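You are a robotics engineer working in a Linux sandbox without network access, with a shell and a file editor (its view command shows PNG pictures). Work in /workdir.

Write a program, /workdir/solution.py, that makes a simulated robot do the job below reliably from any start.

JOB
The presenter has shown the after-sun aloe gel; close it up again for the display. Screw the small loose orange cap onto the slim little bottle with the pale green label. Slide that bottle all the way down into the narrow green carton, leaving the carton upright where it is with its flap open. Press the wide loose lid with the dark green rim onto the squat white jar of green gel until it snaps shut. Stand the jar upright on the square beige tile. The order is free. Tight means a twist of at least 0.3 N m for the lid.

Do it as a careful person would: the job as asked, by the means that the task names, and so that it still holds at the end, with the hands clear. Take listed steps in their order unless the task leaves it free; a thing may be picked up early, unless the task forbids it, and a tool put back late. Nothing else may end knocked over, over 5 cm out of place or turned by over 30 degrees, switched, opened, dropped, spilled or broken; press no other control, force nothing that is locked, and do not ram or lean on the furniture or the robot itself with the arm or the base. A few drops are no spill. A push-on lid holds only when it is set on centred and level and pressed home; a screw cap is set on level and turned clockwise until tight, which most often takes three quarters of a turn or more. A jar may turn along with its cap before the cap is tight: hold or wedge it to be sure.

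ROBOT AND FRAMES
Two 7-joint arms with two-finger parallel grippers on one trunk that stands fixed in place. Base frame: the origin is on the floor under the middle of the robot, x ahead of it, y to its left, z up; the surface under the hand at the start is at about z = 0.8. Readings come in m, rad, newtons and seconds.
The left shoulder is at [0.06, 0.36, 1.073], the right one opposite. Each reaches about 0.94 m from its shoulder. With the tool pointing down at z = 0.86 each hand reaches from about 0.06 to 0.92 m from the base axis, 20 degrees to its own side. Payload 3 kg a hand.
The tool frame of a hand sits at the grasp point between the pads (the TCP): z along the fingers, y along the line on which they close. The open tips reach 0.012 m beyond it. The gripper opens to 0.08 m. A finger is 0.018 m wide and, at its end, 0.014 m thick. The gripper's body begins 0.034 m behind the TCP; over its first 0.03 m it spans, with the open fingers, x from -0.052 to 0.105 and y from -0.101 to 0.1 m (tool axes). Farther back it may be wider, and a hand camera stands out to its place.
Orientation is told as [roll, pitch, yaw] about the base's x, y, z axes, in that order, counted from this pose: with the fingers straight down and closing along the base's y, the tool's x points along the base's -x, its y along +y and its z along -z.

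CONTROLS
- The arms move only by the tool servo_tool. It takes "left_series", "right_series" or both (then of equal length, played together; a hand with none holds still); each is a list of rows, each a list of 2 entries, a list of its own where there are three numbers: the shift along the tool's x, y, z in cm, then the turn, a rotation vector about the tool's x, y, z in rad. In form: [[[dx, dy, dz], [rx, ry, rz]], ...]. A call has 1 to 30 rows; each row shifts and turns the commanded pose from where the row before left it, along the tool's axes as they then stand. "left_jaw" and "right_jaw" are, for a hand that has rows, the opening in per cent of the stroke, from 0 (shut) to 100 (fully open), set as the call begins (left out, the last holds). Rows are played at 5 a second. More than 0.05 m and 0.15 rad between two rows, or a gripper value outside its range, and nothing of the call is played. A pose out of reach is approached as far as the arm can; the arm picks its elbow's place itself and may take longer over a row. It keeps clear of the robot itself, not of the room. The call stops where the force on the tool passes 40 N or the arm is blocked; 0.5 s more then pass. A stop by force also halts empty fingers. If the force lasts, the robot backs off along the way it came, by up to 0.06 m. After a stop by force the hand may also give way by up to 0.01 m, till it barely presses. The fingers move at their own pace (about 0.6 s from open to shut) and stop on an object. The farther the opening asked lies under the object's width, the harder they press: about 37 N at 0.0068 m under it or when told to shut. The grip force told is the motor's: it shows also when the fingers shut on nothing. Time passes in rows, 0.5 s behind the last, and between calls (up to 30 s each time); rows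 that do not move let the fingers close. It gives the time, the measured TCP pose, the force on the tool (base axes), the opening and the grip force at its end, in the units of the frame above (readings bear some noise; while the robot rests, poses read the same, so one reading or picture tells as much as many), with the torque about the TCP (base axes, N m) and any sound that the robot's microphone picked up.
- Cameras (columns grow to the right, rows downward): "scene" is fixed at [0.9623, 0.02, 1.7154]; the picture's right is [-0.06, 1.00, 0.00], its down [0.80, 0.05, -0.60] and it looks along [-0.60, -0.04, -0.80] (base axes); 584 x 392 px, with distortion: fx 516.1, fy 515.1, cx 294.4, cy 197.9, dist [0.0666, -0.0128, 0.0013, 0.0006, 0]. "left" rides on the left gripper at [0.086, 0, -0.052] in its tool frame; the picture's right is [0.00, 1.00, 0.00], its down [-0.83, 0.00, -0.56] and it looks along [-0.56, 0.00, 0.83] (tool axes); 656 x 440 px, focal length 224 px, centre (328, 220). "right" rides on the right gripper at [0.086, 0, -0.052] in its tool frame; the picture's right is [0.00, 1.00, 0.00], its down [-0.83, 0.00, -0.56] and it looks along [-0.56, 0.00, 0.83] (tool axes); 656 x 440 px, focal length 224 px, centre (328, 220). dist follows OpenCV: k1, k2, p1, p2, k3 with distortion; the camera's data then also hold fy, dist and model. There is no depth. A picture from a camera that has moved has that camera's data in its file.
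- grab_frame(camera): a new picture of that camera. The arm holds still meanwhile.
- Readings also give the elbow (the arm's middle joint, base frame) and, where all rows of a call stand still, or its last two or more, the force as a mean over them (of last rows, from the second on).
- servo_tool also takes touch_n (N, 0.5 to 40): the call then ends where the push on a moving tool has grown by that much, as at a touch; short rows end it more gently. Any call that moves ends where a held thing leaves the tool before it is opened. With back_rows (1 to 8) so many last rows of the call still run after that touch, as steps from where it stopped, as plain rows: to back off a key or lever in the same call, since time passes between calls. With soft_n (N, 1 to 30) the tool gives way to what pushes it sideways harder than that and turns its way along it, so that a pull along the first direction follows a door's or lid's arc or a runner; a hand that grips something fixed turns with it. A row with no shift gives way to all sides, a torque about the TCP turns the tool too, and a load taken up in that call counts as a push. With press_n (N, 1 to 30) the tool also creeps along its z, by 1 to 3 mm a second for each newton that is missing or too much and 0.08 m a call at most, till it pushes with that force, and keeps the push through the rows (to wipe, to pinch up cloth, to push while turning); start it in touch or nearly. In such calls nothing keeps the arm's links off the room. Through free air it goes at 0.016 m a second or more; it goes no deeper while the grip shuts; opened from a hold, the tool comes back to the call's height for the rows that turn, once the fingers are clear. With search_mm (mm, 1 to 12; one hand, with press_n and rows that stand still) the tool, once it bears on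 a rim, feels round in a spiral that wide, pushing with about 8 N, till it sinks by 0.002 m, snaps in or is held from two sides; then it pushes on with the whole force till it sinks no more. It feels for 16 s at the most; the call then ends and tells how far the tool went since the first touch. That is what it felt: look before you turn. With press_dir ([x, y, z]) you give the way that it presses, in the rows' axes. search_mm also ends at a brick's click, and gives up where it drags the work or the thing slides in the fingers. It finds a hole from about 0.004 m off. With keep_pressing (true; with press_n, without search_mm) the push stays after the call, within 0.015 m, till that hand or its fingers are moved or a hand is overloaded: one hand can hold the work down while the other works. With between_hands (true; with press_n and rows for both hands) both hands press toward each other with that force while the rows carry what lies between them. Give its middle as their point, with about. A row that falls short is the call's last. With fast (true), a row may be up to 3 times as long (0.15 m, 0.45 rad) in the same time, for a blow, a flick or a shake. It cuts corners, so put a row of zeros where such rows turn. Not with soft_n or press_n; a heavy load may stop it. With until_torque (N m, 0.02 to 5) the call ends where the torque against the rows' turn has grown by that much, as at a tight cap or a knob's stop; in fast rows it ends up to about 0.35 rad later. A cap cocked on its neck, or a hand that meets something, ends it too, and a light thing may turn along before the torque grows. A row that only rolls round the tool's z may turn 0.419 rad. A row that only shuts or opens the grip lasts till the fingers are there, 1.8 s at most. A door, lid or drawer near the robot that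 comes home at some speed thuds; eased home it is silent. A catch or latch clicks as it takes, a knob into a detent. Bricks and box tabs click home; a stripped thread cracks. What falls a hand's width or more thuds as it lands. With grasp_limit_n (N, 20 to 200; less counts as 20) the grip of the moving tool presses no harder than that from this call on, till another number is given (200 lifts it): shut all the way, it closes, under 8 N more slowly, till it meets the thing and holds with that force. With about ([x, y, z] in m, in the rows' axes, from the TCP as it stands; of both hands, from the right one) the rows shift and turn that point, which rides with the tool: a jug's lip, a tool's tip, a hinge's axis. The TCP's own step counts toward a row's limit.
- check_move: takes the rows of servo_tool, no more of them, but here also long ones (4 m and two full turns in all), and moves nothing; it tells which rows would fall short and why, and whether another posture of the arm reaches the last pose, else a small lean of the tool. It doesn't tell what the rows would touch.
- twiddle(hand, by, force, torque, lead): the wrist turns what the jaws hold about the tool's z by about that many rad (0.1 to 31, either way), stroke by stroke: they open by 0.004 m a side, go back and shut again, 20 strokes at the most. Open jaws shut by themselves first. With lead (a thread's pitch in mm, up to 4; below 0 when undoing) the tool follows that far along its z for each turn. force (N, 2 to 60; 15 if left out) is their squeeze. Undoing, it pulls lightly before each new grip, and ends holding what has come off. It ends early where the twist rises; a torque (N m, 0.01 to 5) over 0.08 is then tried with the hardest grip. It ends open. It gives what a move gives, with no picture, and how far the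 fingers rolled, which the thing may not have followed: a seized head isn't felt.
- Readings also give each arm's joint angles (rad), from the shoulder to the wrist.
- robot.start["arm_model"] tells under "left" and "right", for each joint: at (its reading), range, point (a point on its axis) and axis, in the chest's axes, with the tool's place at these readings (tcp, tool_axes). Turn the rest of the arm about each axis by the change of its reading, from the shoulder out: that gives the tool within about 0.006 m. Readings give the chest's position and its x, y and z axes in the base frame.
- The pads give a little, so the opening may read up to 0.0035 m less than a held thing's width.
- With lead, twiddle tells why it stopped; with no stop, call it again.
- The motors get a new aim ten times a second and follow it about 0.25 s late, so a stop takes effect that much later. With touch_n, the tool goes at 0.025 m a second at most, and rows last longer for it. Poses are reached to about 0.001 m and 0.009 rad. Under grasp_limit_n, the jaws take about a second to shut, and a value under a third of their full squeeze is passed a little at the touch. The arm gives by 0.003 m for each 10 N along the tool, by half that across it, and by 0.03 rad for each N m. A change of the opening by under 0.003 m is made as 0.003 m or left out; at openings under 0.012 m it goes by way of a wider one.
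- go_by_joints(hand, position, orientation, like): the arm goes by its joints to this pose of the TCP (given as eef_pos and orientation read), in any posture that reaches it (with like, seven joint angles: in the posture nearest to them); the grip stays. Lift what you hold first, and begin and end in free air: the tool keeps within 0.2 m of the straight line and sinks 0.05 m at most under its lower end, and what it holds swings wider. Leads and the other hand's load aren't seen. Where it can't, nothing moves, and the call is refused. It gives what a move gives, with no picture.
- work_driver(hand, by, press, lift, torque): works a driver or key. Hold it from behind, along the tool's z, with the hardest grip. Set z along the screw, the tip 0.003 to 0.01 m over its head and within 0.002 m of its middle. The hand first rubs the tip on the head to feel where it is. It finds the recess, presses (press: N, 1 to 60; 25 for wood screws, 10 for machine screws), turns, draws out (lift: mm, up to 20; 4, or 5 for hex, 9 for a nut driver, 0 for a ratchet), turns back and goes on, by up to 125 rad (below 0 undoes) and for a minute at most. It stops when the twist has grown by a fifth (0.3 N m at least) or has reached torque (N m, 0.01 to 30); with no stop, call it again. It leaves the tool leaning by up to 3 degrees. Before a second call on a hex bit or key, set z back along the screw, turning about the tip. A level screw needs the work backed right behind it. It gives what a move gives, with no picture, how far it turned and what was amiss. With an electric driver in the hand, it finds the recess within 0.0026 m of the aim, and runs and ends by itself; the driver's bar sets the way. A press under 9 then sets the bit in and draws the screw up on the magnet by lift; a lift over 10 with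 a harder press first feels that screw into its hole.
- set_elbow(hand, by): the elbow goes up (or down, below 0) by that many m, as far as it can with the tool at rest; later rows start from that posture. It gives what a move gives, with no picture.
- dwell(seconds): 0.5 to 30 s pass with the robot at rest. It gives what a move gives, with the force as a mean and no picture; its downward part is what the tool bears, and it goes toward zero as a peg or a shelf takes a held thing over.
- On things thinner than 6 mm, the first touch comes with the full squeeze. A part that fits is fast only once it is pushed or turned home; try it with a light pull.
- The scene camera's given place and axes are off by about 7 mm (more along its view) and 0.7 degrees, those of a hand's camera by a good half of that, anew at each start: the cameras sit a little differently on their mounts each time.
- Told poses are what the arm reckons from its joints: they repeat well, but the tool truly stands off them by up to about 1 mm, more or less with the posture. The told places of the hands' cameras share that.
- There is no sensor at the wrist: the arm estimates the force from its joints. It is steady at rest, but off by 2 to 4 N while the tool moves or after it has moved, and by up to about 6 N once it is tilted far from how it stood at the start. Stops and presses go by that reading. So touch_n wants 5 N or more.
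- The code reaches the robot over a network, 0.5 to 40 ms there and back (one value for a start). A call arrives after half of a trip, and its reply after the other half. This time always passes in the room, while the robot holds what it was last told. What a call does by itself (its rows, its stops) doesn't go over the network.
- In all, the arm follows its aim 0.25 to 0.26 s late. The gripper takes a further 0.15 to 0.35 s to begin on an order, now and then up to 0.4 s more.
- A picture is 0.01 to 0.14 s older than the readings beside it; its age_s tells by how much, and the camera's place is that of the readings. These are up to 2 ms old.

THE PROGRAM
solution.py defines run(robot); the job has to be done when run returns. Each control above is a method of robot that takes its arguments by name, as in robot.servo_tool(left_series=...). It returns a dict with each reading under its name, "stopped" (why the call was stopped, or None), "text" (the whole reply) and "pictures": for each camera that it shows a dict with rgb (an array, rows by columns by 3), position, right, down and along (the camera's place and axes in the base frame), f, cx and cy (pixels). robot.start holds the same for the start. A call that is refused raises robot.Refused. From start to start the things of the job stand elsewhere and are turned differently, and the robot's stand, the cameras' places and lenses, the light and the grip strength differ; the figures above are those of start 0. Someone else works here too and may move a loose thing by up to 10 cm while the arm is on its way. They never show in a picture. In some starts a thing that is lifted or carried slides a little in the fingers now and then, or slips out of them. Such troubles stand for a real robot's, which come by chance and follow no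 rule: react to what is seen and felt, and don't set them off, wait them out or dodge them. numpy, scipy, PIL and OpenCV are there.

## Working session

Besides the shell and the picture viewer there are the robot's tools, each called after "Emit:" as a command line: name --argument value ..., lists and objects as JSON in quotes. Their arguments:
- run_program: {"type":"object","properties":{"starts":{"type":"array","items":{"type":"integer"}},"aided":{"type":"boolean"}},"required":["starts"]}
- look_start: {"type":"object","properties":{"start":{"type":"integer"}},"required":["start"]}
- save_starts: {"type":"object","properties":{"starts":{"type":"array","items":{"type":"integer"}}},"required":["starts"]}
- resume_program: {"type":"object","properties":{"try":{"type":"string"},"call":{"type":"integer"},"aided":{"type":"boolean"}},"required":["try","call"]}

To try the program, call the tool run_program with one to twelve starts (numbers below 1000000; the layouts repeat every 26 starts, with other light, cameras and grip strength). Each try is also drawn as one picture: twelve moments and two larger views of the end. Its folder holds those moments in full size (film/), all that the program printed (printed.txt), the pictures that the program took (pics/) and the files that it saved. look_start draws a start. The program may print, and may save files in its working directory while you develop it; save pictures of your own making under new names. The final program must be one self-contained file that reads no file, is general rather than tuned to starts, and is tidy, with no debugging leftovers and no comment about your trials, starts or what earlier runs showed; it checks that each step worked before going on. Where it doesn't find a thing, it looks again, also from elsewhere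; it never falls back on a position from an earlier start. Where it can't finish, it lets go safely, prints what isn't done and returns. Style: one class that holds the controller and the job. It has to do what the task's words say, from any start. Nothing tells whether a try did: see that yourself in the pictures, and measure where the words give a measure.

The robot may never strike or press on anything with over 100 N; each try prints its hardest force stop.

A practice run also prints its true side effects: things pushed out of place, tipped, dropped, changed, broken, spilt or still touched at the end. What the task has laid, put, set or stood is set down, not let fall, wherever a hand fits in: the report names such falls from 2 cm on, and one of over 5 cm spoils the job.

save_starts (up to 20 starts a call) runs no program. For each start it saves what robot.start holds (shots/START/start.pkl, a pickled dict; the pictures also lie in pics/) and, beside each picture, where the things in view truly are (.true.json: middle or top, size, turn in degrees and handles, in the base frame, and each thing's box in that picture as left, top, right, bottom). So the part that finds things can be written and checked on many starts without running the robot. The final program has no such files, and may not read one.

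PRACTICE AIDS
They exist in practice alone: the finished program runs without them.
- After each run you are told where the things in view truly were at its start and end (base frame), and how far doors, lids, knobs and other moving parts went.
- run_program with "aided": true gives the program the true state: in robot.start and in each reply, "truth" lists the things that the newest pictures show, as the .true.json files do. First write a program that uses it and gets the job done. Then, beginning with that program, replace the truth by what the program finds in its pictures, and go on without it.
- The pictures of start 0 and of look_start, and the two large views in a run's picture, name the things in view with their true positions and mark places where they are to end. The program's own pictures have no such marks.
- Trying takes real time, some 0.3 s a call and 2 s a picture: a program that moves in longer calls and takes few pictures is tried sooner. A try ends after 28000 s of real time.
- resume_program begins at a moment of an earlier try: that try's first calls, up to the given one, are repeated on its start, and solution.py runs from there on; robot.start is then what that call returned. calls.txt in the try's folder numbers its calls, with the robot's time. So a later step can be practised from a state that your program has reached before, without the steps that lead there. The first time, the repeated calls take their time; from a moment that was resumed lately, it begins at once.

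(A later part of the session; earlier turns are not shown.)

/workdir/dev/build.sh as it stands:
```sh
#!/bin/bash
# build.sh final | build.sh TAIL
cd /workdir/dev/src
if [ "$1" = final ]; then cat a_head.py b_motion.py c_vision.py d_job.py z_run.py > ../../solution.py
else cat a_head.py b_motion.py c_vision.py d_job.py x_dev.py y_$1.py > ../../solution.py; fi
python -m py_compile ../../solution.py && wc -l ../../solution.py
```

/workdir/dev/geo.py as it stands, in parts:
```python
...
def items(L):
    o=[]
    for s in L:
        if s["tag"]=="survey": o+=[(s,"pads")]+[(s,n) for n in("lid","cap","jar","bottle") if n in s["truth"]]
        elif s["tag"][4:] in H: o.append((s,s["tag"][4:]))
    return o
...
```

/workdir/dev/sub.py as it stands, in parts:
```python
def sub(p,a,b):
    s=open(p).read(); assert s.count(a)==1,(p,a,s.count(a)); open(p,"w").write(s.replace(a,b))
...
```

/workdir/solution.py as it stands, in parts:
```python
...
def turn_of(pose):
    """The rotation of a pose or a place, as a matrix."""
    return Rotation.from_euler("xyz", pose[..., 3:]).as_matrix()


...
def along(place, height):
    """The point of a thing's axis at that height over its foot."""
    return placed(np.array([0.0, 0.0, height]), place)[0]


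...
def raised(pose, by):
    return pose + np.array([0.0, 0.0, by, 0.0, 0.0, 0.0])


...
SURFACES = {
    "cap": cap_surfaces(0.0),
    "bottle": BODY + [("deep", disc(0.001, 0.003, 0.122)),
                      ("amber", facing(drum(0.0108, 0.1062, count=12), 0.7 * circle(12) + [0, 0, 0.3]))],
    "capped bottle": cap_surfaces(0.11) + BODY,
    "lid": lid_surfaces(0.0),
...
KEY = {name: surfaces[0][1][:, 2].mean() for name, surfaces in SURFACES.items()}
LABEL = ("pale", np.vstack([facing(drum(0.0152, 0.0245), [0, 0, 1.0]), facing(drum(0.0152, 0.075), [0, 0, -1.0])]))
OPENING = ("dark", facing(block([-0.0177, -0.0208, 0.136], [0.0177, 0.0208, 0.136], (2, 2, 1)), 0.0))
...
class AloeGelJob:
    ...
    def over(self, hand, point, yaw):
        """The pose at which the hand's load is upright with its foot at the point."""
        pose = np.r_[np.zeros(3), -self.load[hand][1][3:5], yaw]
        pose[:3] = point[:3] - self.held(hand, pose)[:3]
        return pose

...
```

```bash
cd /workdir/runs/051_start3053; cut -c1-260 out.txt | head -150
```

```text
1 t147 survey/jaws l [0.3303,0.5602,1.1984][-0.004,0.003,0.0] F[-0.5,0.9,-1.9] Tz0.05/0.05 o0.0801 g0.1    
  # FLAP {'handles': [[0.563, 0.072, 0.801]], 'moves': 'turns', 'axis': [-0.19, 0.98, 0.0], 'pivot': [0.53, 0.066, 0.823], 'now': 131.8, 'shut_open': [0.0, 170.0]}
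2 t150 survey l [0.548,0.3018,1.1317][0.002,0.323,0.0] F[1.5,1.2,-1.5] Tz0.11/0.22 o0.0801 g0.0    
3 t152 survey l [0.5498,0.2996,1.1301][0.002,0.331,0.0] F[1.1,1.5,-0.6] Tz0.14/0.22 o0.0801 g0.2    
  # shot 0 survey
5 t154 survey l [0.5204,0.0595,1.139][0.007,0.416,0.002] F[0.6,1.5,-2.2] Tz0.15/0.13 o0.0801 g0.0    
  # shot 1 survey
7 t157 survey/park l [0.3294,0.5602,1.1975][-0.007,0.007,-0.002] F[-0.1,0.1,-1.0] Tz-0.04/0.05 o0.0801 g0.1    
8 t158 survey/jaws r [0.3296,-0.5611,1.1978][0.004,-0.007,-0.003] F[0.3,0.3,-0.5] Tz0.05/-0.02 o0.0798 g0.0    
9 t161 survey r [0.55,-0.3004,1.1304][-0.002,0.325,0.002] F[1.0,0.5,0.4] Tz0.15/0.05 o0.0798 g0.3    
  # shot 2 survey
11 t164 survey r [0.52,-0.0604,1.1401][0.003,0.422,-0.003] F[0.3,-0.6,-0.8] Tz-0.02/0.06 o0.0798 g0.0    
  # shot 3 survey
13 t167 survey/park r [0.3311,-0.5605,1.2007][0.003,0.005,0.005] F[-0.3,1.1,0.3] Tz0.06/0.14 o0.0798 g0.0    
  # found {'upset carton': (0.8, [0.394, 0.041, 0.822, 0.0, 1.431, 0.211], 1.4), 'capped bottle': (0.74, [-2.0, 2.2, -1.0], 1.6), 'jar': (0.97, [-0.6, 1.3, -0.5], 0.0), 'lid': (0.96, [-1.0, 1.5, 0.0], 0.0), 'tile': (0.91, [-1.9, 2.8, 0.0], 0.0)} missing [] 203
14 t174 pick/jaws l [0.3297,0.5597,1.1979][-0.007,0.005,-0.002] F[0.3,1.7,-1.0] Tz0.14/0.06 o0.0699 g0.1    
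15 t177 approach/travel l [0.5078,0.0643,1.0375][-0.005,0.004,0.215] F[0.8,0.8,-1.2] Tz0.06/0.04 o0.0699 g0.1    
  # shot 4 approach/observe
  # saw upset carton True (0.67, [0.394, 0.039, 0.822, 0.0, 1.431, 0.176]) []
17 t179 approach/travel l [0.508,0.0585,0.8784][-0.007,0.004,0.213] F[-0.3,2.4,0.8] Tz0.01/0.03 o0.0699 g0.0    
  # shot 5 approach/observe
  # saw upset carton True (0.52, [0.393, 0.04, 0.822, 0.0, 1.431, 0.2]) []
19 t181 bring/pick l [0.5078,0.0626,0.8568][0.0,0.0,0.206] F[-1.2,1.8,0.1] Tz0.14/-0.03 o0.0699 g0.0    
20 t182 pick/touch l [0.5075,0.0629,0.8381][0.002,0.002,0.204] F[0.3,1.1,-0.1] Tz0.2/-0.03 o0.0699 g0.2    
  # FLAP {'handles': [[0.563, 0.075, 0.801]], 'moves': 'turns', 'axis': [-0.2, 0.98, 0.0], 'pivot': [0.529, 0.068, 0.822], 'now': 130.2, 'shut_open': [0.0, 170.0]}
21 t184 clasp/jaws l [0.5079,0.0634,0.8382][0.002,0.002,0.213] F[0.8,1.5,0.2] Tz0.21/-0.02 o0.045 g12.4    carton[0.46,0.054,0.831]y-78t81
  # FLAP {'handles': [[0.563, 0.075, 0.826]], 'moves': 'turns', 'axis': [-0.2, 0.98, -0.01], 'pivot': [0.53, 0.068, 0.847], 'now': 130.3, 'shut_open': [0.0, 170.0]}
22 t185 bring/pick l [0.5079,0.0639,0.863][0.002,0.002,0.213] F[0.4,1.3,-1.4] Tz-0.16/-0.02 o0.045 g11.9    carton[0.46,0.054,0.856]y-78t81
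  # FLAP {'handles': [[0.563, 0.074, 0.861]], 'moves': 'turns', 'axis': [-0.2, 0.98, -0.01], 'pivot': [0.529, 0.067, 0.882], 'now': 130.3, 'shut_open': [0.0, 170.0]}
23 t186 bring/pick l [0.5073,0.0628,0.8976][0.0,0.002,0.213] F[0.5,2.0,-0.6] Tz-0.15/0.01 o0.045 g12.4    carton[0.459,0.053,0.89]y-78t81
  # shot 6 pick/observe
  # held upset carton 0.0 [-0.1171  0.     -0.0169  0.      1.4288  0.    ] [0.393, 0.038, 0.881, 0.0, 1.431, 0.213]
  # saw None False None []
  # FLAP {'handles': [[0.467, 0.031, 0.83]], 'moves': 'turns', 'axis': [0.88, 0.48, 0.0], 'pivot': [0.451, 0.061, 0.851], 'now': 130.3, 'shut_open': [0.0, 170.0]}
25 t189 put/travel l [0.4403,0.0806,0.8672][0.007,0.003,-1.07] F[-0.8,0.8,-0.1] Tz0.08/-0.02 o0.045 g12.2    carton[0.417,0.124,0.86]y-152t81
  # FLAP {'handles': [[0.469, 0.028, 0.801]], 'moves': 'turns', 'axis': [0.88, 0.48, 0.0], 'pivot': [0.45, 0.063, 0.802], 'now': 91.9, 'shut_open': [0.0, 170.0]}
26 t194 put/touch l [0.4403,0.0804,0.821][0.002,0.003,-1.072] F[-0.1,1.9,0.7] Tz0.26/-0.01 o0.045 g12.2    carton[0.417,0.124,0.821]y-151t89
  # SETBACK RuntimeError: the upset carton did not come to stand
  # FLAP {'handles': [[0.469, 0.028, 0.85]], 'moves': 'turns', 'axis': [0.88, 0.48, 0.0], 'pivot': [0.45, 0.063, 0.851], 'now': 91.9, 'shut_open': [0.0, 170.0]}
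27 t195 let_go l [0.4402,0.0806,0.8706][-0.004,0.002,-1.073] F[-0.7,0.5,-1.2] Tz-0.14/0.0 o0.045 g11.9    carton[0.417,0.124,0.87]y-151t89
  # shot 7 let_go/observe
  # held upset carton 0.0 [-0.1171  0.     -0.0169  0.      1.4288  0.    ] [0.384, 0.183, 0.854, -0.004, 1.431, -1.073]
  # saw None False None []
  # FLAP {'handles': [[0.469, 0.028, 0.846]], 'moves': 'turns', 'axis': [0.88, 0.48, 0.0], 'pivot': [0.45, 0.063, 0.847], 'now': 92.0, 'shut_open': [0.0, 170.0]}
29 t197 put/travel l [0.44,0.0798,0.8666][-0.003,0.002,-1.072] F[-1.0,0.7,-0.8] Tz0.01/0.01 o0.045 g12.6    carton[0.417,0.123,0.866]y-151t89
  # FLAP {'handles': [[0.469, 0.027, 0.801]], 'moves': 'turns', 'axis': [0.88, 0.48, 0.0], 'pivot': [0.45, 0.062, 0.802], 'now': 91.7, 'shut_open': [0.0, 170.0]}
30 t202 put/touch l [0.4401,0.0794,0.8208][-0.003,0.001,-1.073] F[1.3,2.0,0.6] Tz0.17/0.02 o0.045 g12.6    carton[0.417,0.123,0.821]y-151t89
  # FLAP {'handles': [[0.469, 0.027, 0.801]], 'moves': 'turns', 'axis': [0.88, 0.48, 0.0], 'pivot': [0.45, 0.062, 0.801], 'now': 89.4, 'shut_open': [0.0, 170.0]}
31 t203 let_go/touch l [0.4402,0.0793,0.82][-0.003,0.001,-1.073] F[-0.1,2.6,1.7] Tz0.05/0.03 o0.045 g12.3  TOUCH  carton[0.417,0.123,0.82]y-151t90
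32 t204 release/jaws l [0.4402,0.0793,0.8202][-0.003,0.0,-1.073] F[0.7,2.3,0.4] Tz0.06/0.03 o0.045 g9.6    
33 t206 release/jaws l [0.4402,0.0794,0.8201][-0.003,0.0,-1.073] F[0.7,2.3,0.1] Tz0.06/0.02 o0.0471 g0.1    
34 t207 release/jaws l [0.4402,0.0794,0.8202][-0.003,0.0,-1.073] F[0.7,2.4,0.1] Tz0.05/0.03 o0.0702 g0.1    
35 t208 let_go/park l [0.4396,0.0794,1.0599][-0.002,-0.002,-1.072] F[-0.9,1.4,-1.6] Tz-0.15/0.05 o0.0702 g0.0    
36 t212 let_go/park l [0.33,0.5591,1.202][0.005,0.0,0.0] F[-0.7,1.8,-0.2] Tz0.06/0.04 o0.0702 g0.0    
37 t213 survey/jaws l [0.33,0.5589,1.2015][0.005,-0.001,0.0] F[-0.2,1.6,-0.1] Tz0.08/0.04 o0.0801 g0.1    
38 t215 survey l [0.5498,0.2986,1.1314][0.011,0.33,0.0] F[-0.5,1.6,-1.2] Tz0.13/0.16 o0.0801 g0.0    
  # shot 8 survey
40 t217 survey l [0.5212,0.0597,1.1401][-0.002,0.417,0.005] F[0.7,2.1,-2.8] Tz0.2/0.12 o0.0801 g0.0    
  # shot 9 survey
42 t220 survey/park l [0.3323,0.5607,1.2005][0.002,0.005,-0.007] F[-0.4,1.9,-0.4] Tz-0.05/0.08 o0.0801 g0.1    
43 t221 survey/jaws r [0.3316,-0.5601,1.2006][-0.002,-0.002,0.003] F[1.4,-0.4,1.4] Tz0.08/-0.06 o0.0798 g0.0    
44 t223 survey r [0.5497,-0.2997,1.13][0.002,0.334,0.0] F[0.1,0.1,1.0] Tz0.05/-0.12 o0.0798 g0.1    
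  # shot 10 survey
46 t225 survey r [0.519,-0.0598,1.1394][-0.003,0.416,0.004] F[0.5,-0.5,0.4] Tz0.13/0.0 o0.0798 g0.0    
  # shot 11 survey
48 t228 survey/park r [0.3286,-0.5604,1.1998][0.003,0.004,-0.003] F[0.7,0.4,0.1] Tz0.18/0.15 o0.0798 g0.0    
  # found {'upset carton': (0.72, [0.383, 0.182, 0.822, 0.0, 1.571, -1.043], 1.6), 'capped bottle': (0.73, [-2.0, 2.1, -1.0], 1.6), 'jar': (0.94, [-0.9, 1.5, -0.5], 0.0), 'lid': (0.94, [-1.2, 1.5, 0.0], 0.0), 'tile': (0.88, [-2.2, 2.6, 0.0], 0.0)} missing [] 2
49 t237 pick/jaws l [0.3314,0.5617,1.2006][0.002,0.003,-0.007] F[-0.4,2.0,-1.0] Tz0.13/0.19 o0.0699 g0.0    
50 t240 approach/travel l [0.5141,-0.0433,0.9653][-0.005,0.801,-1.049] F[-0.4,2.4,-2.6] Tz-0.02/0.2 o0.0699 g0.0 ('E',[0.2899,0.1688,1.2029],[0.59,0.92,0.38,0.98,-0.41,2.08,-0.14])   
  # shot 12 approach/observe
  # saw upset carton True (0.56, [0.386, 0.181, 0.822, 0.0, 1.571, -1.054]) []
52 t243 approach/travel l [0.4587,0.0531,0.8532][0.003,0.798,-1.045] F[-0.2,1.9,-3.8] Tz0.19/0.22 o0.0699 g0.0 ('E',[0.2839,0.2291,1.272],[0.41,0.68,0.39,1.73,-0.4,1.6,-0.06])   
  # shot 13 approach/observe
  # saw upset carton True (0.61, [0.385, 0.18, 0.822, 0.0, 1.571, -1.057]) []
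54 t244 bring/pick l [0.4501,0.066,0.8384][0.003,0.798,-1.045] F[0.6,2.0,-3.0] Tz0.11/0.23 o0.0699 g0.1 ('E',[0.2829,0.233,1.274],[0.4,0.66,0.38,1.8,-0.41,1.54,-0.06])   
55 t246 pick/touch l [0.4431,0.078,0.8249][0.004,0.797,-1.037] F[0.7,2.0,-3.7] Tz0.13/0.27 o0.0699 g0.2 ('E',[0.2839,0.237,1.276],[0.38,0.66,0.38,1.85,-0.41,1.5,-0.05])   
  # FLAP {'handles': [[0.472, 0.029, 0.802]], 'moves': 'turns', 'axis': [0.87, 0.49, 0.0], 'pivot': [0.452, 0.064, 0.801], 'now': 89.4, 'shut_open': [0.0, 170.0]}
56 t246 clasp/jaws l [0.4432,0.0779,0.8251][-0.003,0.8,-1.042] F[0.0,1.8,-3.9] Tz0.03/0.27 o0.045 g12.6 ('E',[0.2852,0.237,1.2749],[0.38,0.66,0.38,1.84,-0.41,1.5,-0.05])   carton[0.418,0.124,0.821]y-150t90
  # FLAP {'handles': [[0.481, 0.014, 0.819]], 'moves': 'turns', 'axis': [0.87, 0.49, 0.0], 'pivot': [0.461, 0.049, 0.818], 'now': 89.4, 'shut_open': [0.0, 170.0]}
57 t248 bring/pick l [0.4526,0.0626,0.8425][-0.003,0.8,-1.042] F[0.2,2.9,-3.3] Tz-0.13/0.27 o0.045 g12.3 ('E',[0.284,0.232,1.273],[0.4,0.67,0.38,1.77,-0.4,1.56,-0.06])   carton[0.427,0.109,0.838]y-150t90
  # FLAP {'handles': [[0.493, -0.008, 0.843]], 'moves': 'turns', 'axis': [0.87, 0.49, 0.0], 'pivot': [0.473, 0.027, 0.842], 'now': 89.4, 'shut_open': [0.0, 170.0]}
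58 t248 bring/pick l [0.4645,0.0408,0.8663][-0.005,0.801,-1.044] F[1.0,1.9,-3.5] Tz0.07/0.27 o0.045 g12.5 ('E',[0.284,0.224,1.2679],[0.43,0.69,0.39,1.66,-0.39,1.65,-0.07])   carton[0.439,0.087,0.862]y-150t90
  # shot 14 pick/observe
  # held upset carton 0.0 [-0.0794  0.     -0.0869  0.      0.7708  0.    ] [0.405, 0.142, 0.863, -0.005, 1.572, -1.044]
  # saw None False None []
  # FLAP {'handles': [[0.465, 0.139, 1.021]], 'moves': 'turns', 'axis': [0.32, -0.95, 0.01], 'pivot': [0.47, 0.14, 0.981], 'now': 89.5, 'shut_open': [0.0, 170.0]}
60 t256 put/travel l [0.4941,0.148,0.9676][-0.002,-0.648,-2.822] F[1.4,1.1,-2.4] Tz0.17/0.04 o0.045 g11.5 ('E',[0.2199,0.3479,1.358],[-0.18,0.28,0.52,2.02,0.26,1.41,-2.57])   carton[0.496,0.148,0.915]y108t7
  # FLAP {'handles': [[0.456, 0.157, 1.005]], 'moves': 'turns', 'axis': [0.17, -0.99, 0.01], 'pivot': [0.455, 0.156, 0.965], 'now': 89.5, 'shut_open': [0.0, 170.0]}
61 t258 put/travel l [0.4789,0.1598,0.9478][-0.002,-0.771,-2.978] F[2.3,0.2,-2.9] Tz0.12/-0.11 o0.045 g12.3 ('E',[0.2448,0.3518,1.3421],[-0.18,0.37,0.52,1.98,0.18,1.52,-2.67])   carton[0.475,0.159,0.896]y100t1
  # FLAP {'handles': [[0.457, 0.156, 0.977]], 'moves': 'turns', 'axis': [0.17, -0.99, 0.0], 'pivot': [0.457, 0.156, 0.937], 'now': 89.5, 'shut_open': [0.0, 170.0]}
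62 t261 put/touch l [0.4807,0.1599,0.9202][-0.003,-0.769,-2.976] F[1.9,2.0,-2.9] Tz0.16/-0.11 o0.045 g11.5 ('E',[0.259,0.3528,1.3321],[-0.17,0.42,0.52,1.98,0.16,1.47,-2.67]) TOUCH  carton[0.476,0.159,0.868]y100t0
63 t262 release/jaws l [0.4807,0.1599,0.9202][-0.003,-0.769,-2.976] F[1.8,2.2,-3.2] Tz0.16/-0.11 o0.045 g11.7 ('E',[0.259,0.3528,1.3321],[-0.17,0.42,0.52,1.98,0.16,1.47,-2.67])   
  # FLAP {'handles': [[0.456, 0.156, 0.977]], 'moves': 'turns', 'axis': [0.17, -0.99, 0.0], 'pivot': [0.456, 0.156, 0.937], 'now': 89.5, 'shut_open': [0.0, 170.0]}
64 t263 release/jaws l [0.4807,0.1599,0.9202][-0.003,-0.769,-2.976] F[1.8,2.0,-3.5] Tz0.16/-0.12 o0.048 g0.1 ('E',[0.259,0.3528,1.3321],[-0.17,0.42,0.52,1.98,0.16,1.47,-2.67])   
65 t264 release/jaws l [0.4807,0.1599,0.9202][-0.003,-0.769,-2.976] F[1.9,2.0,-3.5] Tz0.16/-0.12 o0.0699 g0.0 ('E',[0.259,0.3528,1.3321],[-0.17,0.42,0.52,1.98,0.16,1.47,-2.67])   
66 t265 bring/put l [0.5151,0.1658,0.9564][-0.002,-0.768,-2.976] F[0.5,1.4,-3.2] Tz0.02/-0.12 o0.0699 g0.0 ('E',[0.266,0.356,1.3258],[-0.18,0.45,0.51,1.83,0.15,1.59,-2.66])   
67 t267 survey/park l [0.5861,0.1783,1.0593][-0.004,-0.768,-2.976] F[1.3,1.6,-3.2] Tz0.14/-0.1 o0.0699 g0.0 ('E',[0.2948,0.3548,1.2998],[-0.15,0.57,0.5,1.38,0.11,1.94,-2.6])   
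68 t272 survey/park l [0.3281,0.5594,1.1996][-0.002,0.0,0.005] F[0.4,2.0,-0.2] Tz0.02/0.09 o0.0699 g0.0    
69 t276 survey/jaws l [0.3303,0.5604,1.1998][0.0,-0.001,-0.001] F[-0.6,1.1,0.1] Tz-0.02/0.04 o0.0798 g0.0    
70 t278 pack_bottle/survey l [0.5497,0.3012,1.1307][0.002,0.33,0.0] F[0.3,1.3,-2.0] Tz0.08/0.13 o0.0798 g0.2    
  # shot 15 pack_bottle/survey
72 t281 pack_bottle/survey l [0.5211,0.0604,1.1396][-0.003,0.415,-0.001] F[-0.1,1.5,-3.4] Tz0.01/0.11 o0.0798 g0.0    
  # shot 16 pack_bottle/survey
74 t284 survey/park l [0.3288,0.56,1.2014][0.002,0.006,0.004] F[0.2,1.4,-0.5] Tz0.07/0.09 o0.0798 g0.1    
75 t285 survey/jaws r [0.329,-0.5598,1.1994][0.003,0.005,-0.003] F[0.7,-0.7,-0.4] Tz0.09/0.13 o0.0798 g0.0    
76 t287 pack_bottle/survey r [0.5496,-0.3003,1.129][-0.002,0.333,-0.005] F[0.1,0.6,0.6] Tz0.23/-0.07 o0.0798 g0.2    
  # shot 17 pack_bottle/survey
78 t289 pack_bottle/survey r [0.5192,-0.0604,1.1412][0.002,0.422,0.002] F[1.4,0.0,0.1] Tz-0.03/-0.05 o0.0798 g0.0    
  # shot 18 pack_bottle/survey
80 t292 survey/park r [0.3292,-0.5591,1.1989][0.007,0.002,0.0] F[1.2,0.8,0.5] Tz-0.05/-0.1 o0.0798 g0.0    
  # found {'carton': (0.58, [1.3, -1.7, 0.0], 0.0), 'capped bottle': (0.71, [-1.5, 2.0, -1.0], 1.6), 'jar': (0.94, [-0.2, 1.7, -0.5], 0.0), 'lid': (0.97, [-0.8, 1.4, 0.0], 0.0), 'tile': (0.89, [-1.8, 2.6, 0.0], 0.0)} missing [] 2020
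81 t300 pick/jaws l [0.3295,0.5585,1.2016][0.0,0.004,0.002] F[-0.3,2.0,-0.6] Tz-0.03/-0.04 o0.0438 g0.1    
82 t303 approach/travel l [0.6907,0.1066,1.0153][0.007,0.005,0.209] F[0.0,2.4,-0.9] Tz-0.03/-0.06 o0.0438 g0.0    
  # shot 19 approach/observe
  # saw capped bottle True (0.84, [-1.5, -0.6, -1.0]) []
84 t306 approach/travel l [0.6918,0.1039,0.8552][-0.004,0.0,0.21] F[0.3,1.7,-0.9] Tz0.11/0.09 o0.0438 g0.0    
  # shot 20 approach/observe
  # saw capped bottle True (0.69, [-0.8, -0.6, -1.0]) []
86 t307 bring/pick l [0.693,0.1046,0.8325][-0.003,0.0,0.202] F[-1.0,2.9,-0.1] Tz-0.04/0.09 o0.0438 g0.1    
87 t308 pick/touch l [0.6932,0.1049,0.8171][0.003,-0.003,0.209] F[0.0,2.3,3.8] Tz0.0/0.08 o0.0441 g0.3    
88 t310 clasp/jaws l [0.6931,0.1048,0.8165][0.002,-0.002,0.213] F[-0.7,2.0,2.3] Tz0.15/0.08 o0.0225 g42.5    bottle[0.631,0.093,0.816]y101t89 cap[0.686,0.104,0.817]y-76t89
89 t311 bring/pick l [0.6929,0.1051,0.8398][0.003,0.005,0.211] F[-0.1,1.5,-2.0] Tz-0.05/0.11 o0.0225 g42.8    bottle[0.631,0.093,0.839]y101t89 cap[0.686,0.104,0.84]y-77t89
90 t312 bring/pick l [0.693,0.1045,0.8748][0.002,0.0,0.203] F[-0.7,1.7,-1.3] Tz-0.07/0.06 o0.0225 g42.2    bottle[0.631,0.093,0.874]y101t89 cap[0.686,0.104,0.875]y-77t89
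  # shot 21 pick/check_whole
  # shot 22 pick/observe
  # held capped bottle 0.59 [-1.2520e-01  1.2000e-03 -1.5000e-03  1.1000e-02  1.5583e+00  0.0000e+00] [-0.9, -1.1, -0.9]
  # saw None False None []
93 t317 put/travel l [0.5005,-0.2001,0.847][0.002,-0.004,0.756] F[-0.6,2.6,-1.7] Tz0.09/-0.1 o0.0225 g42.6    bottle[0.454,-0.243,0.846]y133t89 cap[0.496,-0.205,0.847]y-44t89
94 t321 put/touch l [0.5008,-0.2004,0.8142][0.002,0.009,0.751] F[-1.1,2.8,-0.3] Tz0.13/-0.06 o0.0225 g42.6  TOUCH  bottle[0.454,-0.243,0.815]y132t90 cap[0.496,-0.205,0.815]y-48t90
95 t323 release/jaws l [0.5007,-0.2004,0.8143][-0.005,0.005,0.751] F[-1.2,2.7,0.4] Tz0.08/-0.06 o0.0228 g22.8    cap[0.496,-0.205,0.815]y-47t90
96 t324 release/jaws l [0.5006,-0.2002,0.8142][0.0,0.005,0.756] F[-1.4,2.4,-0.1] Tz0.05/-0.07 o0.0249 g0.1    cap[0.496,-0.205,0.815]y-48t90
97 t325 release/jaws l [0.5006,-0.2002,0.8142][0.0,0.005,0.756] F[-1.5,2.4,-0.1] Tz0.06/-0.06 o0.0438 g0.0    
98 t326 bring/put l [0.5002,-0.1998,0.864][0.0,0.005,0.756] F[-0.2,2.0,-0.8] Tz-0.01/-0.07 o0.0438 g0.1    
99 t328 survey/park l [0.5005,-0.1995,1.0606][0.0,0.005,0.756] F[-0.2,1.8,-0.6] Tz-0.09/-0.01 o0.0438 g0.1    
100 t332 survey/park l [0.3303,0.5586,1.2012][0.001,-0.002,0.002] F[-0.9,1.1,-0.2] Tz-0.06/0.18 o0.0438 g0.2    
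101 t336 survey/jaws l [0.3297,0.5595,1.1999][0.002,0.0,-0.002] F[0.5,1.3,-1.6] Tz0.2/0.21 o0.0798 g0.0    
102 t338 make_ready/survey l [0.5499,0.2995,1.1297][-0.002,0.332,0.002] F[0.4,2.3,-1.1] Tz0.08/0.15 o0.0798 g0.0    
  # shot 23 make_ready/survey
104 t340 make_ready/survey l [0.5195,0.0601,1.1396][0.009,0.419,-0.002] F[0.3,2.6,-1.9] Tz0.03/0.16 o0.0798 g0.2    
  # shot 24 make_ready/survey
106 t343 survey/park l [0.3278,0.5608,1.1967][-0.012,0.0,0.003] F[0.3,0.9,0.3] Tz-0.06/0.03 o0.0798 g0.1    
107 t344 survey/jaws r [0.3299,-0.5594,1.1988][0.003,0.002,-0.002] F[0.8,-1.1,0.1] Tz0.01/-0.01 o0.0798 g0.0    
108 t346 make_ready/survey r [0.5501,-0.2994,1.1289][0.0,0.328,-0.002] F[0.2,-0.2,-0.4] Tz0.05/-0.08 o0.0798 g0.1    
  # shot 25 make_ready/survey
110 t348 make_ready/survey r [0.5194,-0.0599,1.1401][0.003,0.424,0.004] F[0.7,-1.7,-0.4] Tz-0.07/0.11 o0.0798 g0.1    
  # shot 26 make_ready/survey
112 t351 survey/park r [0.3283,-0.56,1.1999][0.005,0.0,-0.002] F[0.7,-0.3,0.6] Tz0.17/0.04 o0.0798 g0.0    
  # found {'carton': (0.54, [2.2, -1.6, 0.0], 0.0), 'capped bottle': (0.92, [-0.7, 0.8, 0.0], 1.6), 'jar': (0.94, [-0.8, 1.1, -0.5], 0.0), 'lid': (0.97, [-0.9, 1.2, 0.0], 0.0), 'tile': (0.89, [-1.9, 1.6, 0.0], 0.0)} missing [] 2033
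113 t363 pick/jaws l [0.3276,0.5604,1.1969][-0.011,0.0,0.004] F[-0.5,1.6,-0.5] Tz-0.04/0.05 o0.0438 g0.1    
114 t368 approach/travel l [0.6079,-0.1033,0.96][-0.007,0.806,0.735] F[0.8,1.0,-1.9] Tz0.1/0.11 o0.0438 g0.0 ('E',[0.328,0.2511,1.225],[0.29,0.84,0.34,1.22,0.52,1.39,1.12])   
```

View /workdir/runs/051_start3053/film.png

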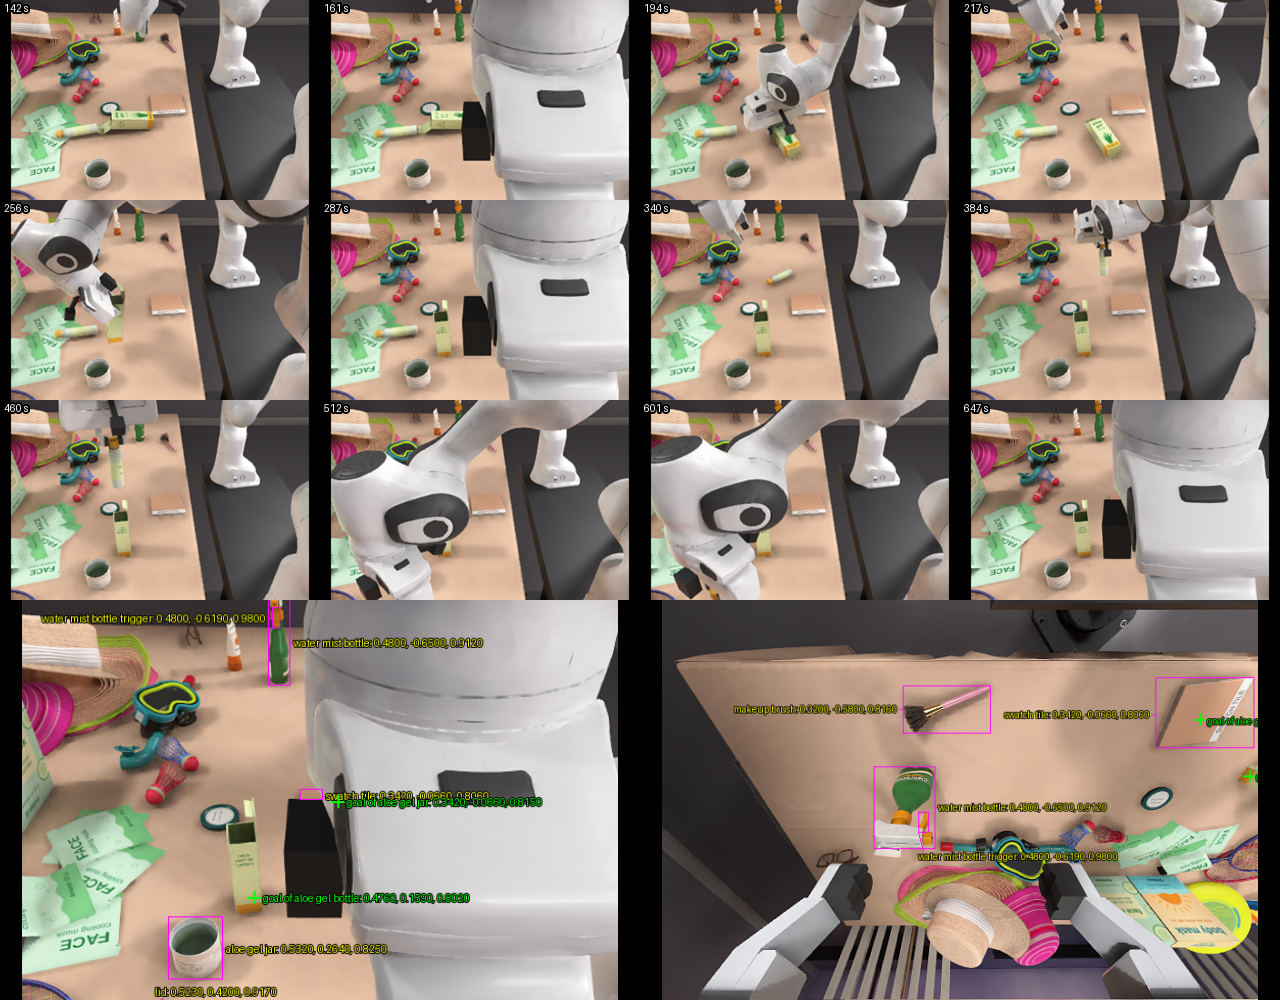

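```bash
cd /workdir/runs; ls | tail -30; for r in 041_start3053 049_start3093; do echo == $r; sed -n 66,86p $r/calls.txt | cut -c1-250; cat $r/printed.txt; done
```

```text
044_start3074
045_start3076
045_start3077
045_start3078
045_start3079
045_start3080
045_start3081
045_start3082
045_start3083
045_start3084
045_start3085
045_start3086
045_start3087
046_start3087
047_start3087
048_start3087
049_start3088
049_start3089
049_start3090
049_start3091
049_start3092
049_start3093
049_start3094
049_start3095
049_start3096
049_start3097
049_start3098
049_start3099
050_start3053
051_start3053
== 041_start3053
66 120.0 s servo_tool
67 120.9 s servo_tool
68 121.8 s servo_tool
69 122.7 s servo_tool
70 123.6 s servo_tool
71 124.5 s servo_tool
72 125.2 s servo_tool
73 126.3 s servo_tool
74 127.0 s servo_tool
75 128.4 s servo_tool
76 129.9 s servo_tool
77 132.4 s servo_tool
78 138.0 s servo_tool
79 141.0 s servo_tool
80 141.0 s grab_frame
81 141.7 s servo_tool
82 145.4 s servo_tool
83 147.4 s servo_tool
84 149.6 s servo_tool
85 149.6 s grab_frame
86 151.3 s servo_tool
Setback: the capped bottle slipped out of the left hand
Setback: the carton is not to be seen
Setback: the carton is not to be seen
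Setback: the carton is not to be seen
Setback: the carton is not to be seen
Setback: the carton is not to be seen
Setback: the carton is not to be seen
Setback: the carton is not to be seen
Setback: the carton is not to be seen
Setback: the carton is not to be seen
Not done: the bottle is not capped and boxed where the carton stood
== 049_start3093
66 103.6 s servo_tool
67 104.6 s servo_tool
68 105.5 s servo_tool
69 106.4 s servo_tool
70 107.3 s servo_tool
71 108.3 s servo_tool
72 109.0 s servo_tool
73 110.2 s servo_tool
74 111.6 s servo_tool
75 112.7 s servo_tool
76 113.4 s servo_tool
77 115.0 s servo_tool
78 116.5 s servo_tool
79 118.2 s servo_tool
80 123.3 s servo_tool
81 125.8 s servo_tool
82 128.5 s servo_tool
83 130.0 s servo_tool
84 132.9 s servo_tool
85 132.9 s grab_frame
86 135.5 s servo_tool
Setback: the capped bottle slipped out of the left hand
Setback: the carton is not to be seen
Setback: the carton is not to be seen
Setback: the carton is not to be seen
Setback: the carton is not to be seen
Setback: the carton is not to be seen
Setback: the carton is not to be seen
Setback: the carton is not to be seen
Setback: the carton is not to be seen
Setback: the carton is not to be seen
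Not done: the bottle is not capped and boxed where the carton stood
```

```bash
cd /workdir/dev; diff -r old/src_c11 src | grep -v '^[0-9]' | cut -c1-200 | head -120; grep -l slipped ../runs/*/printed.txt | wc -l; grep -h slipped ../runs/0[34]*/printed.txt | sort | uniq -c
```

```text
diff -r old/src_c11/a_head.py src/a_head.py
< # Radius and height of the round things.
---
> # Radius and height of the round things. A carton that has fallen over is handled as one, whichever side is up.
<          "lid": (0.036, 0.0095), "jar": (0.032, 0.049), "shut jar": (0.036, 0.053)}
---
>          "lid": (0.036, 0.0095), "jar": (0.032, 0.049), "shut jar": (0.036, 0.053), "upset carton": (0.0215, 0.136)}
<         "jar": (0.035, 0.064, 0.08), "shut jar": (0.05, 0.072, 0.08)}
---
>         "jar": (0.035, 0.064, 0.08), "shut jar": (0.05, 0.072, 0.08), "upset carton": (0.118, 0.0415, 0.07)}
< SOLIDS.update({"carton": CARTON_SOLIDS, "full carton": CARTON_SOLIDS,
---
> SOLIDS.update({"carton": CARTON_SOLIDS, "full carton": CARTON_SOLIDS, "upset carton": CARTON_SOLIDS[:1],
>     "upset carton": [("amber", carton_walls(0.004, 0.017)), BOX[0]],
> KEY = {name: surfaces[0][1][:, 2].mean() for name, surfaces in SURFACES.items()}
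>     "upset carton": [("pale", facing(block([-0.0215, -0.0215, 0.0], [0.0215, 0.0215, 0.136]), 0.0))],
<         self.begun = set()  # the closed or filled things that may be there by now
---
>         self.begun = set()  # the closed, filled or upset things that may be there by now
diff -r old/src_c11/b_motion.py src/b_motion.py
>                 self.begun.add("upset carton")
diff -r old/src_c11/c_vision.py src/c_vision.py
<             return np.c_[tries[:, :3] - turn_of(tries) @ [0.0, 0.0, key], tries[:, 3:]]
---
>             return np.c_[tries[:, :3] - turn_of(tries) @ [0.0, 0.0, KEY[name]], tries[:, 3:]]
<         colour, surface = SURFACES[name][0]
<         key, half = surface[:, 2].mean(), np.r_[reach * np.ones(2), 0.0]
<         spots = along(rest, key) + block(-half, half, (half / 0.002).astype(int) + 1)
---
>         colour, half = SURFACES[name][0][0], np.r_[reach * np.ones(2), 0.0]
>         spots = along(rest, KEY[name]) + block(-half, half, (half / 0.002).astype(int) + 1)
<         """The ways a thing may rest on that point of the ground: after a mishap also fallen over."""
---
>         """The ways a thing may rest with the part to look for over that point: after a mishap also fallen over."""
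<         if self.upset and name in ("cap", "bottle", "capped bottle", "shut jar"):
---
>         if name == "upset carton":
>             stands = [(ROUND[name][0], np.pi / 2 - on_flap) for on_flap in (0.0, 0.14, 0.28)]
>         elif self.upset and name in ("cap", "bottle", "capped bottle", "shut jar"):
<         return [raised(np.r_[ground, 0.0, pitch, yaw], up) for up, pitch in stands]
---
>         places = [raised(np.r_[ground, 0.0, pitch, yaw], up) for up, pitch in stands]
>         return [np.r_[2 * place[:2] - along(place, KEY[name])[:2], place[2:]] for place in places]
<         if self.tile is not None and name in ROUND:
---
>         if self.tile is not None and name in ROUND and name != "upset carton":
<         for name, *closed in (("carton", "full carton"), ("bottle", "capped bottle"), ("jar", "shut jar"),
<                               ("lid",), ("cap",), ("tile",)):
---
>         for name, *closed in (("carton", "full carton", "upset carton"), ("bottle", "capped bottle"),
>                               ("jar", "shut jar"), ("lid",), ("cap",), ("tile",)):
<         """Measures how the load sits in the fingers, where it may have slid. The open jar shows too little for that."""
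---
>         """Measures how the load sits in the fingers, where it may have slid, unless it shows too little for that."""
<         if name == "jar":
---
>         if name in ("jar", "upset carton"):
diff -r old/src_c11/d_job.py src/d_job.py
>     def clasp(self, hand, name):
>         """Shuts the fingers on a thing. As the carton cracks in a full grip, they only just meet its two widths."""
>         for gap in (0.043, 0.0365) if "carton" in name else (0.0,):
>             self.jaws(hand, gap)
>             if self.now[hand + "_gripper_force"] > 3.0:
>                 return
> 
<         self.jaws(hand, 0.0)
---
>         self.clasp(hand, name)
>     def smooth_flap(self, hand, yaw):
>         """Strokes the full carton's flap out and down with the shut fingers, as a fall may have bent it up."""
>         way = np.array([[out, 0.0, CARTON[2] + TIP + up] for out, up in ((0.01, 0.025), (0.03, 0.0035))])
>         inner, outer = (np.r_[point, 0.0, 0.0, yaw] for point in placed(way, self.at["full carton"]))
>         self.jaws(hand, 0.0)
>         self.travel(hand, raised(inner, 0.04))
>         self.move(hand, inner, outer, step=0.005)
>         self.move(hand, inner, step=0.01)
> 
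>                 self.smooth_flap(hand, here[5])
<                 self.travel(hand, raised(here, 0.03))
<                 self.move(hand, here, step=0.01)
<                 self.jaws(hand, 2 * CARTON[1] - 0.003)
<                 self.move(hand, raised(here, 0.03), raised(there, 0.03), step=0.01)
---
>                 self.move(hand, raised(here, 0.03), here, step=0.01)
>                 self.clasp(hand, "full carton")
>                 self.load[hand] = ("upset carton", raised(np.zeros(6), self.at.pop("full carton")[2] - here[2]))
>                 self.move(hand, raised(here, 0.03), step=0.01)
>                 self.travel(hand, raised(there, 0.03))
<                 self.jaws(hand, STROKE)
---
>                 self.release(hand, STROKE)
>         for _ in range(3):
>             if "upset carton" in self.at:
>                 self.lay_open("upset carton", "left" if self.carton_home[1] > 0 else "right")
>                 self.survey()
diff -r old/src_c11/y_upset.py src/y_upset.py
> class Up(Dev):
>     def absorb(self, reply):
>         super().absorb(reply)
>         for t in reply.get("truth") or []:
>             if t["name"] == "gel carton lid":
>                 v = {k: t[k] for k in t if k not in ("name", "box", "size", "centre", "yaw", "tilt")}
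>                 if v != getattr(self, "flap", None): self.flap = v; self.note("FLAP", v)
>     def find_things(self, views):
>         m = super().find_things(views); self.n = getattr(self, "n", 0) + 1
>         if self.n > LIMIT: raise SystemExit
>         return m
>     def jar_is_stood(self): return True
> LIMIT = 7
<     job = Dev(robot); job.upset = True; job.begun = {"capped bottle", "shut jar"}; job.made_fast = {"cap", "lid"}
---
>     job = Up(robot); job.upset = True; job.begun = {"capped bottle", "upset carton"}; job.made_fast = {"cap"}
<     job.work()
---
>     try: job.work()
>     except SystemExit: pass
42
      3 Setback: the bottle slipped out of the left hand
     11 Setback: the capped bottle slipped out of the left hand
      1 Setback: the lid slipped out of the right hand
```

```bash
cd /workdir/dev; cp -r src old/src_upset; cp old/src_c11/* src/; cat sub.py; cat > e80.py <<'EOF'
from sub import *
sub(A, 'LABEL = ("pale"', 'KEY = {name: surfaces[0][1][:, 2].mean() for name, surfaces in SURFACES.items()}  # the height of that middle\nLABEL = ("pale"')
sub(C, "turn_of(tries) @ [0.0, 0.0, key]", "turn_of(tries) @ [0.0, 0.0, KEY[name]]")
sub(C, """        colour, surface = SURFACES[name][0]
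        key, half = surface[:, 2].mean(), np.r_[reach * np.ones(2), 0.0]
        spots = along(rest, key) + block""", """        colour, half = SURFACES[name][0][0], np.r_[reach * np.ones(2), 0.0]
        spots = along(rest, KEY[name]) + block""")
sub(C, "The ways a thing may rest on that point of the ground: after a mishap also fallen over.", "The ways a thing may rest with the part to look for over that point: after a mishap also fallen over.")
sub(C, "        return [raised(np.r_[ground, 0.0, pitch, yaw], up) for up, pitch in stands]\n", """        places = [raised(np.r_[ground, 0.0, pitch, yaw], up) for up, pitch in stands]
        return [np.r_[2 * place[:2] - along(place, KEY[name])[:2], place[2:]] for place in places]
""")
EOF
python e80.py; ./build.sh final; awk 'length>120' ../solution.py; diff old/final_e.py ../solution.py; python -m pyflakes ../solution.py 2>&1 | head; grep -n "stands(\|\bkey\b" ../solution.py; cat t44.py | head -40
```

```text
def sub(p,a,b):
    s=open(p).read(); assert s.count(a)==1,(p,a,s.count(a)); open(p,"w").write(s.replace(a,b))
def between(p,a,b,new):
    s=open(p).read(); i=s.index(a); k=s.index(b,i); open(p,"w").write(s[:i]+new+s[k:])
A,B,C,D,X="src/a_head.py","src/b_motion.py","src/c_vision.py","src/d_job.py","src/x_dev.py"
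1234 ../../solution.py
247a248
> KEY = {name: surfaces[0][1][:, 2].mean() for name, surfaces in SURFACES.items()}  # the height of that middle
611c612
<             return np.c_[tries[:, :3] - turn_of(tries) @ [0.0, 0.0, key], tries[:, 3:]]
---
>             return np.c_[tries[:, :3] - turn_of(tries) @ [0.0, 0.0, KEY[name]], tries[:, 3:]]
613,615c614,615
<         colour, surface = SURFACES[name][0]
<         key, half = surface[:, 2].mean(), np.r_[reach * np.ones(2), 0.0]
<         spots = along(rest, key) + block(-half, half, (half / 0.002).astype(int) + 1)
---
>         colour, half = SURFACES[name][0][0], np.r_[reach * np.ones(2), 0.0]
>         spots = along(rest, KEY[name]) + block(-half, half, (half / 0.002).astype(int) + 1)
652c652
<         """The ways a thing may rest on that point of the ground: after a mishap also fallen over."""
---
>         """The ways a thing may rest with the part to look for over that point: after a mishap also fallen over."""
656c656,657
<         return [raised(np.r_[ground, 0.0, pitch, yaw], up) for up, pitch in stands]
---
>         places = [raised(np.r_[ground, 0.0, pitch, yaw], up) for up, pitch in stands]
>         return [np.r_[2 * place[:2] - along(place, KEY[name])[:2], place[2:]] for place in places]
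python3.13: No module named pyflakes
102:    return max(matches, key=lambda match: match[0])
458:        ranked.sort(key=lambda entry: entry[0])
651:    def stands(self, name, ground, yaw=0.0):
661:        rests = [(rest, np.array([0.325, 0.52])) for rest in self.stands(name, [0.575, 0.0, TABLE])]
663:            rests += [(rest, TILE[0]) for rest in self.stands(name, along(self.tile, TILE[1]))]
715:        for name in sorted(self.at, key=lambda name: (name == "tile", distance[name])):
732:                view, stands = self.look(hand), self.stands("cap", ground, place[5])
1157:        twisted = max(yaw - 0.2, yaw + 0.2, key=lambda to: self.room(hand, [self.over(hand, seat, to)], others, STROKE))
1180:        hands = sorted(HANDS[::-1], key=lambda hand: (self.tile_stance(hand) is None) + 2 * sum(
import sys,glob,json,os,time
from t36 import *
S=load("old/cur.py")
def views_of(run,names):
    j=job(S); j.mount={h:(0.,S.MOUNT) for h in S.HANDS}; j.chance=np.random.default_rng(0); out=[]
    for n in names:
        p=pic(f"../runs/{run}/pics/{n}.png"); h=n.split("_")[1]
        j.robot=NS(grab_frame=lambda camera:{"pictures":{camera:p}})
        Rm=np.c_[p["right"],p["down"],p["along"]]@S.MOUNT[1].T
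        pose=np.r_[p["position"]-Rm@S.MOUNT[0],R.from_matrix(Rm).as_euler("xyz")]
        j.pose=lambda h:pose; out.append(j.look(h))
    return j,out
if __name__=="__main__":
  for run,names in (("049_start3093",["105_left","107_left","112_right","114_right"]),("041_start3053",["105_left","107_left","112_right","114_right"]),("049_start3094",["103_left","105_left","110_right","112_right"])):
    j,vs=views_of(run,names); j.upset=True; j.tile=None; j.at={}; j.begun={"capped bottle","upset carton"}
    for seed in range(3):
        for n in ("carton","upset carton"):
            t=time.time(); r=[j.search(vs,n,*rest) for rest in j.rests(n)]; print(run,n,[(round(float(s),2),p.round(3).tolist()) for s,p in r],round(time.time()-t,1))
    print(j.find_things(vs),{k:v.round(3).tolist() for k,v in j.at.items()})
```

```bash
cd /workdir/dev; cat > e81.py <<'EOF'
from sub import *
sub(A, 'KEY = {name: surfaces[0][1][:, 2].mean() for name, surfaces in SURFACES.items()}  # the height of that middle\n', "# The height of the part to look for over each thing's foot.\nKEY = {name: surfaces[0][1][:, 2].mean() for name, surfaces in SURFACES.items()}\n")
EOF
python e81.py; ./build.sh final; awk 'length>120' ../solution.py; cp ../solution.py old/final_f.py; cp -r src old/src_c12; tail -8 ../solution.py; grep -n "open(\|import " ../solution.py
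```

```text
1235 ../../solution.py
                tasks.reverse()
        for _, is_done, lack in tasks:
            if not is_done():
                print("Not done:", lack)


def run(robot):
    AloeGelJob(robot).work()
6:from contextlib import suppress
7:from itertools import combinations, cycle, product
8:from types import SimpleNamespace
10:import cv2
11:import numpy as np
12:from scipy.ndimage import binary_opening, map_coordinates
13:from scipy.optimize import least_squares
14:from scipy.spatial.transform import Rotation
951:    def lay_open(self, name, hand):
968:            self.lay_open(name, hand)
982:            self.lay_open(fallen[0], "left")
```

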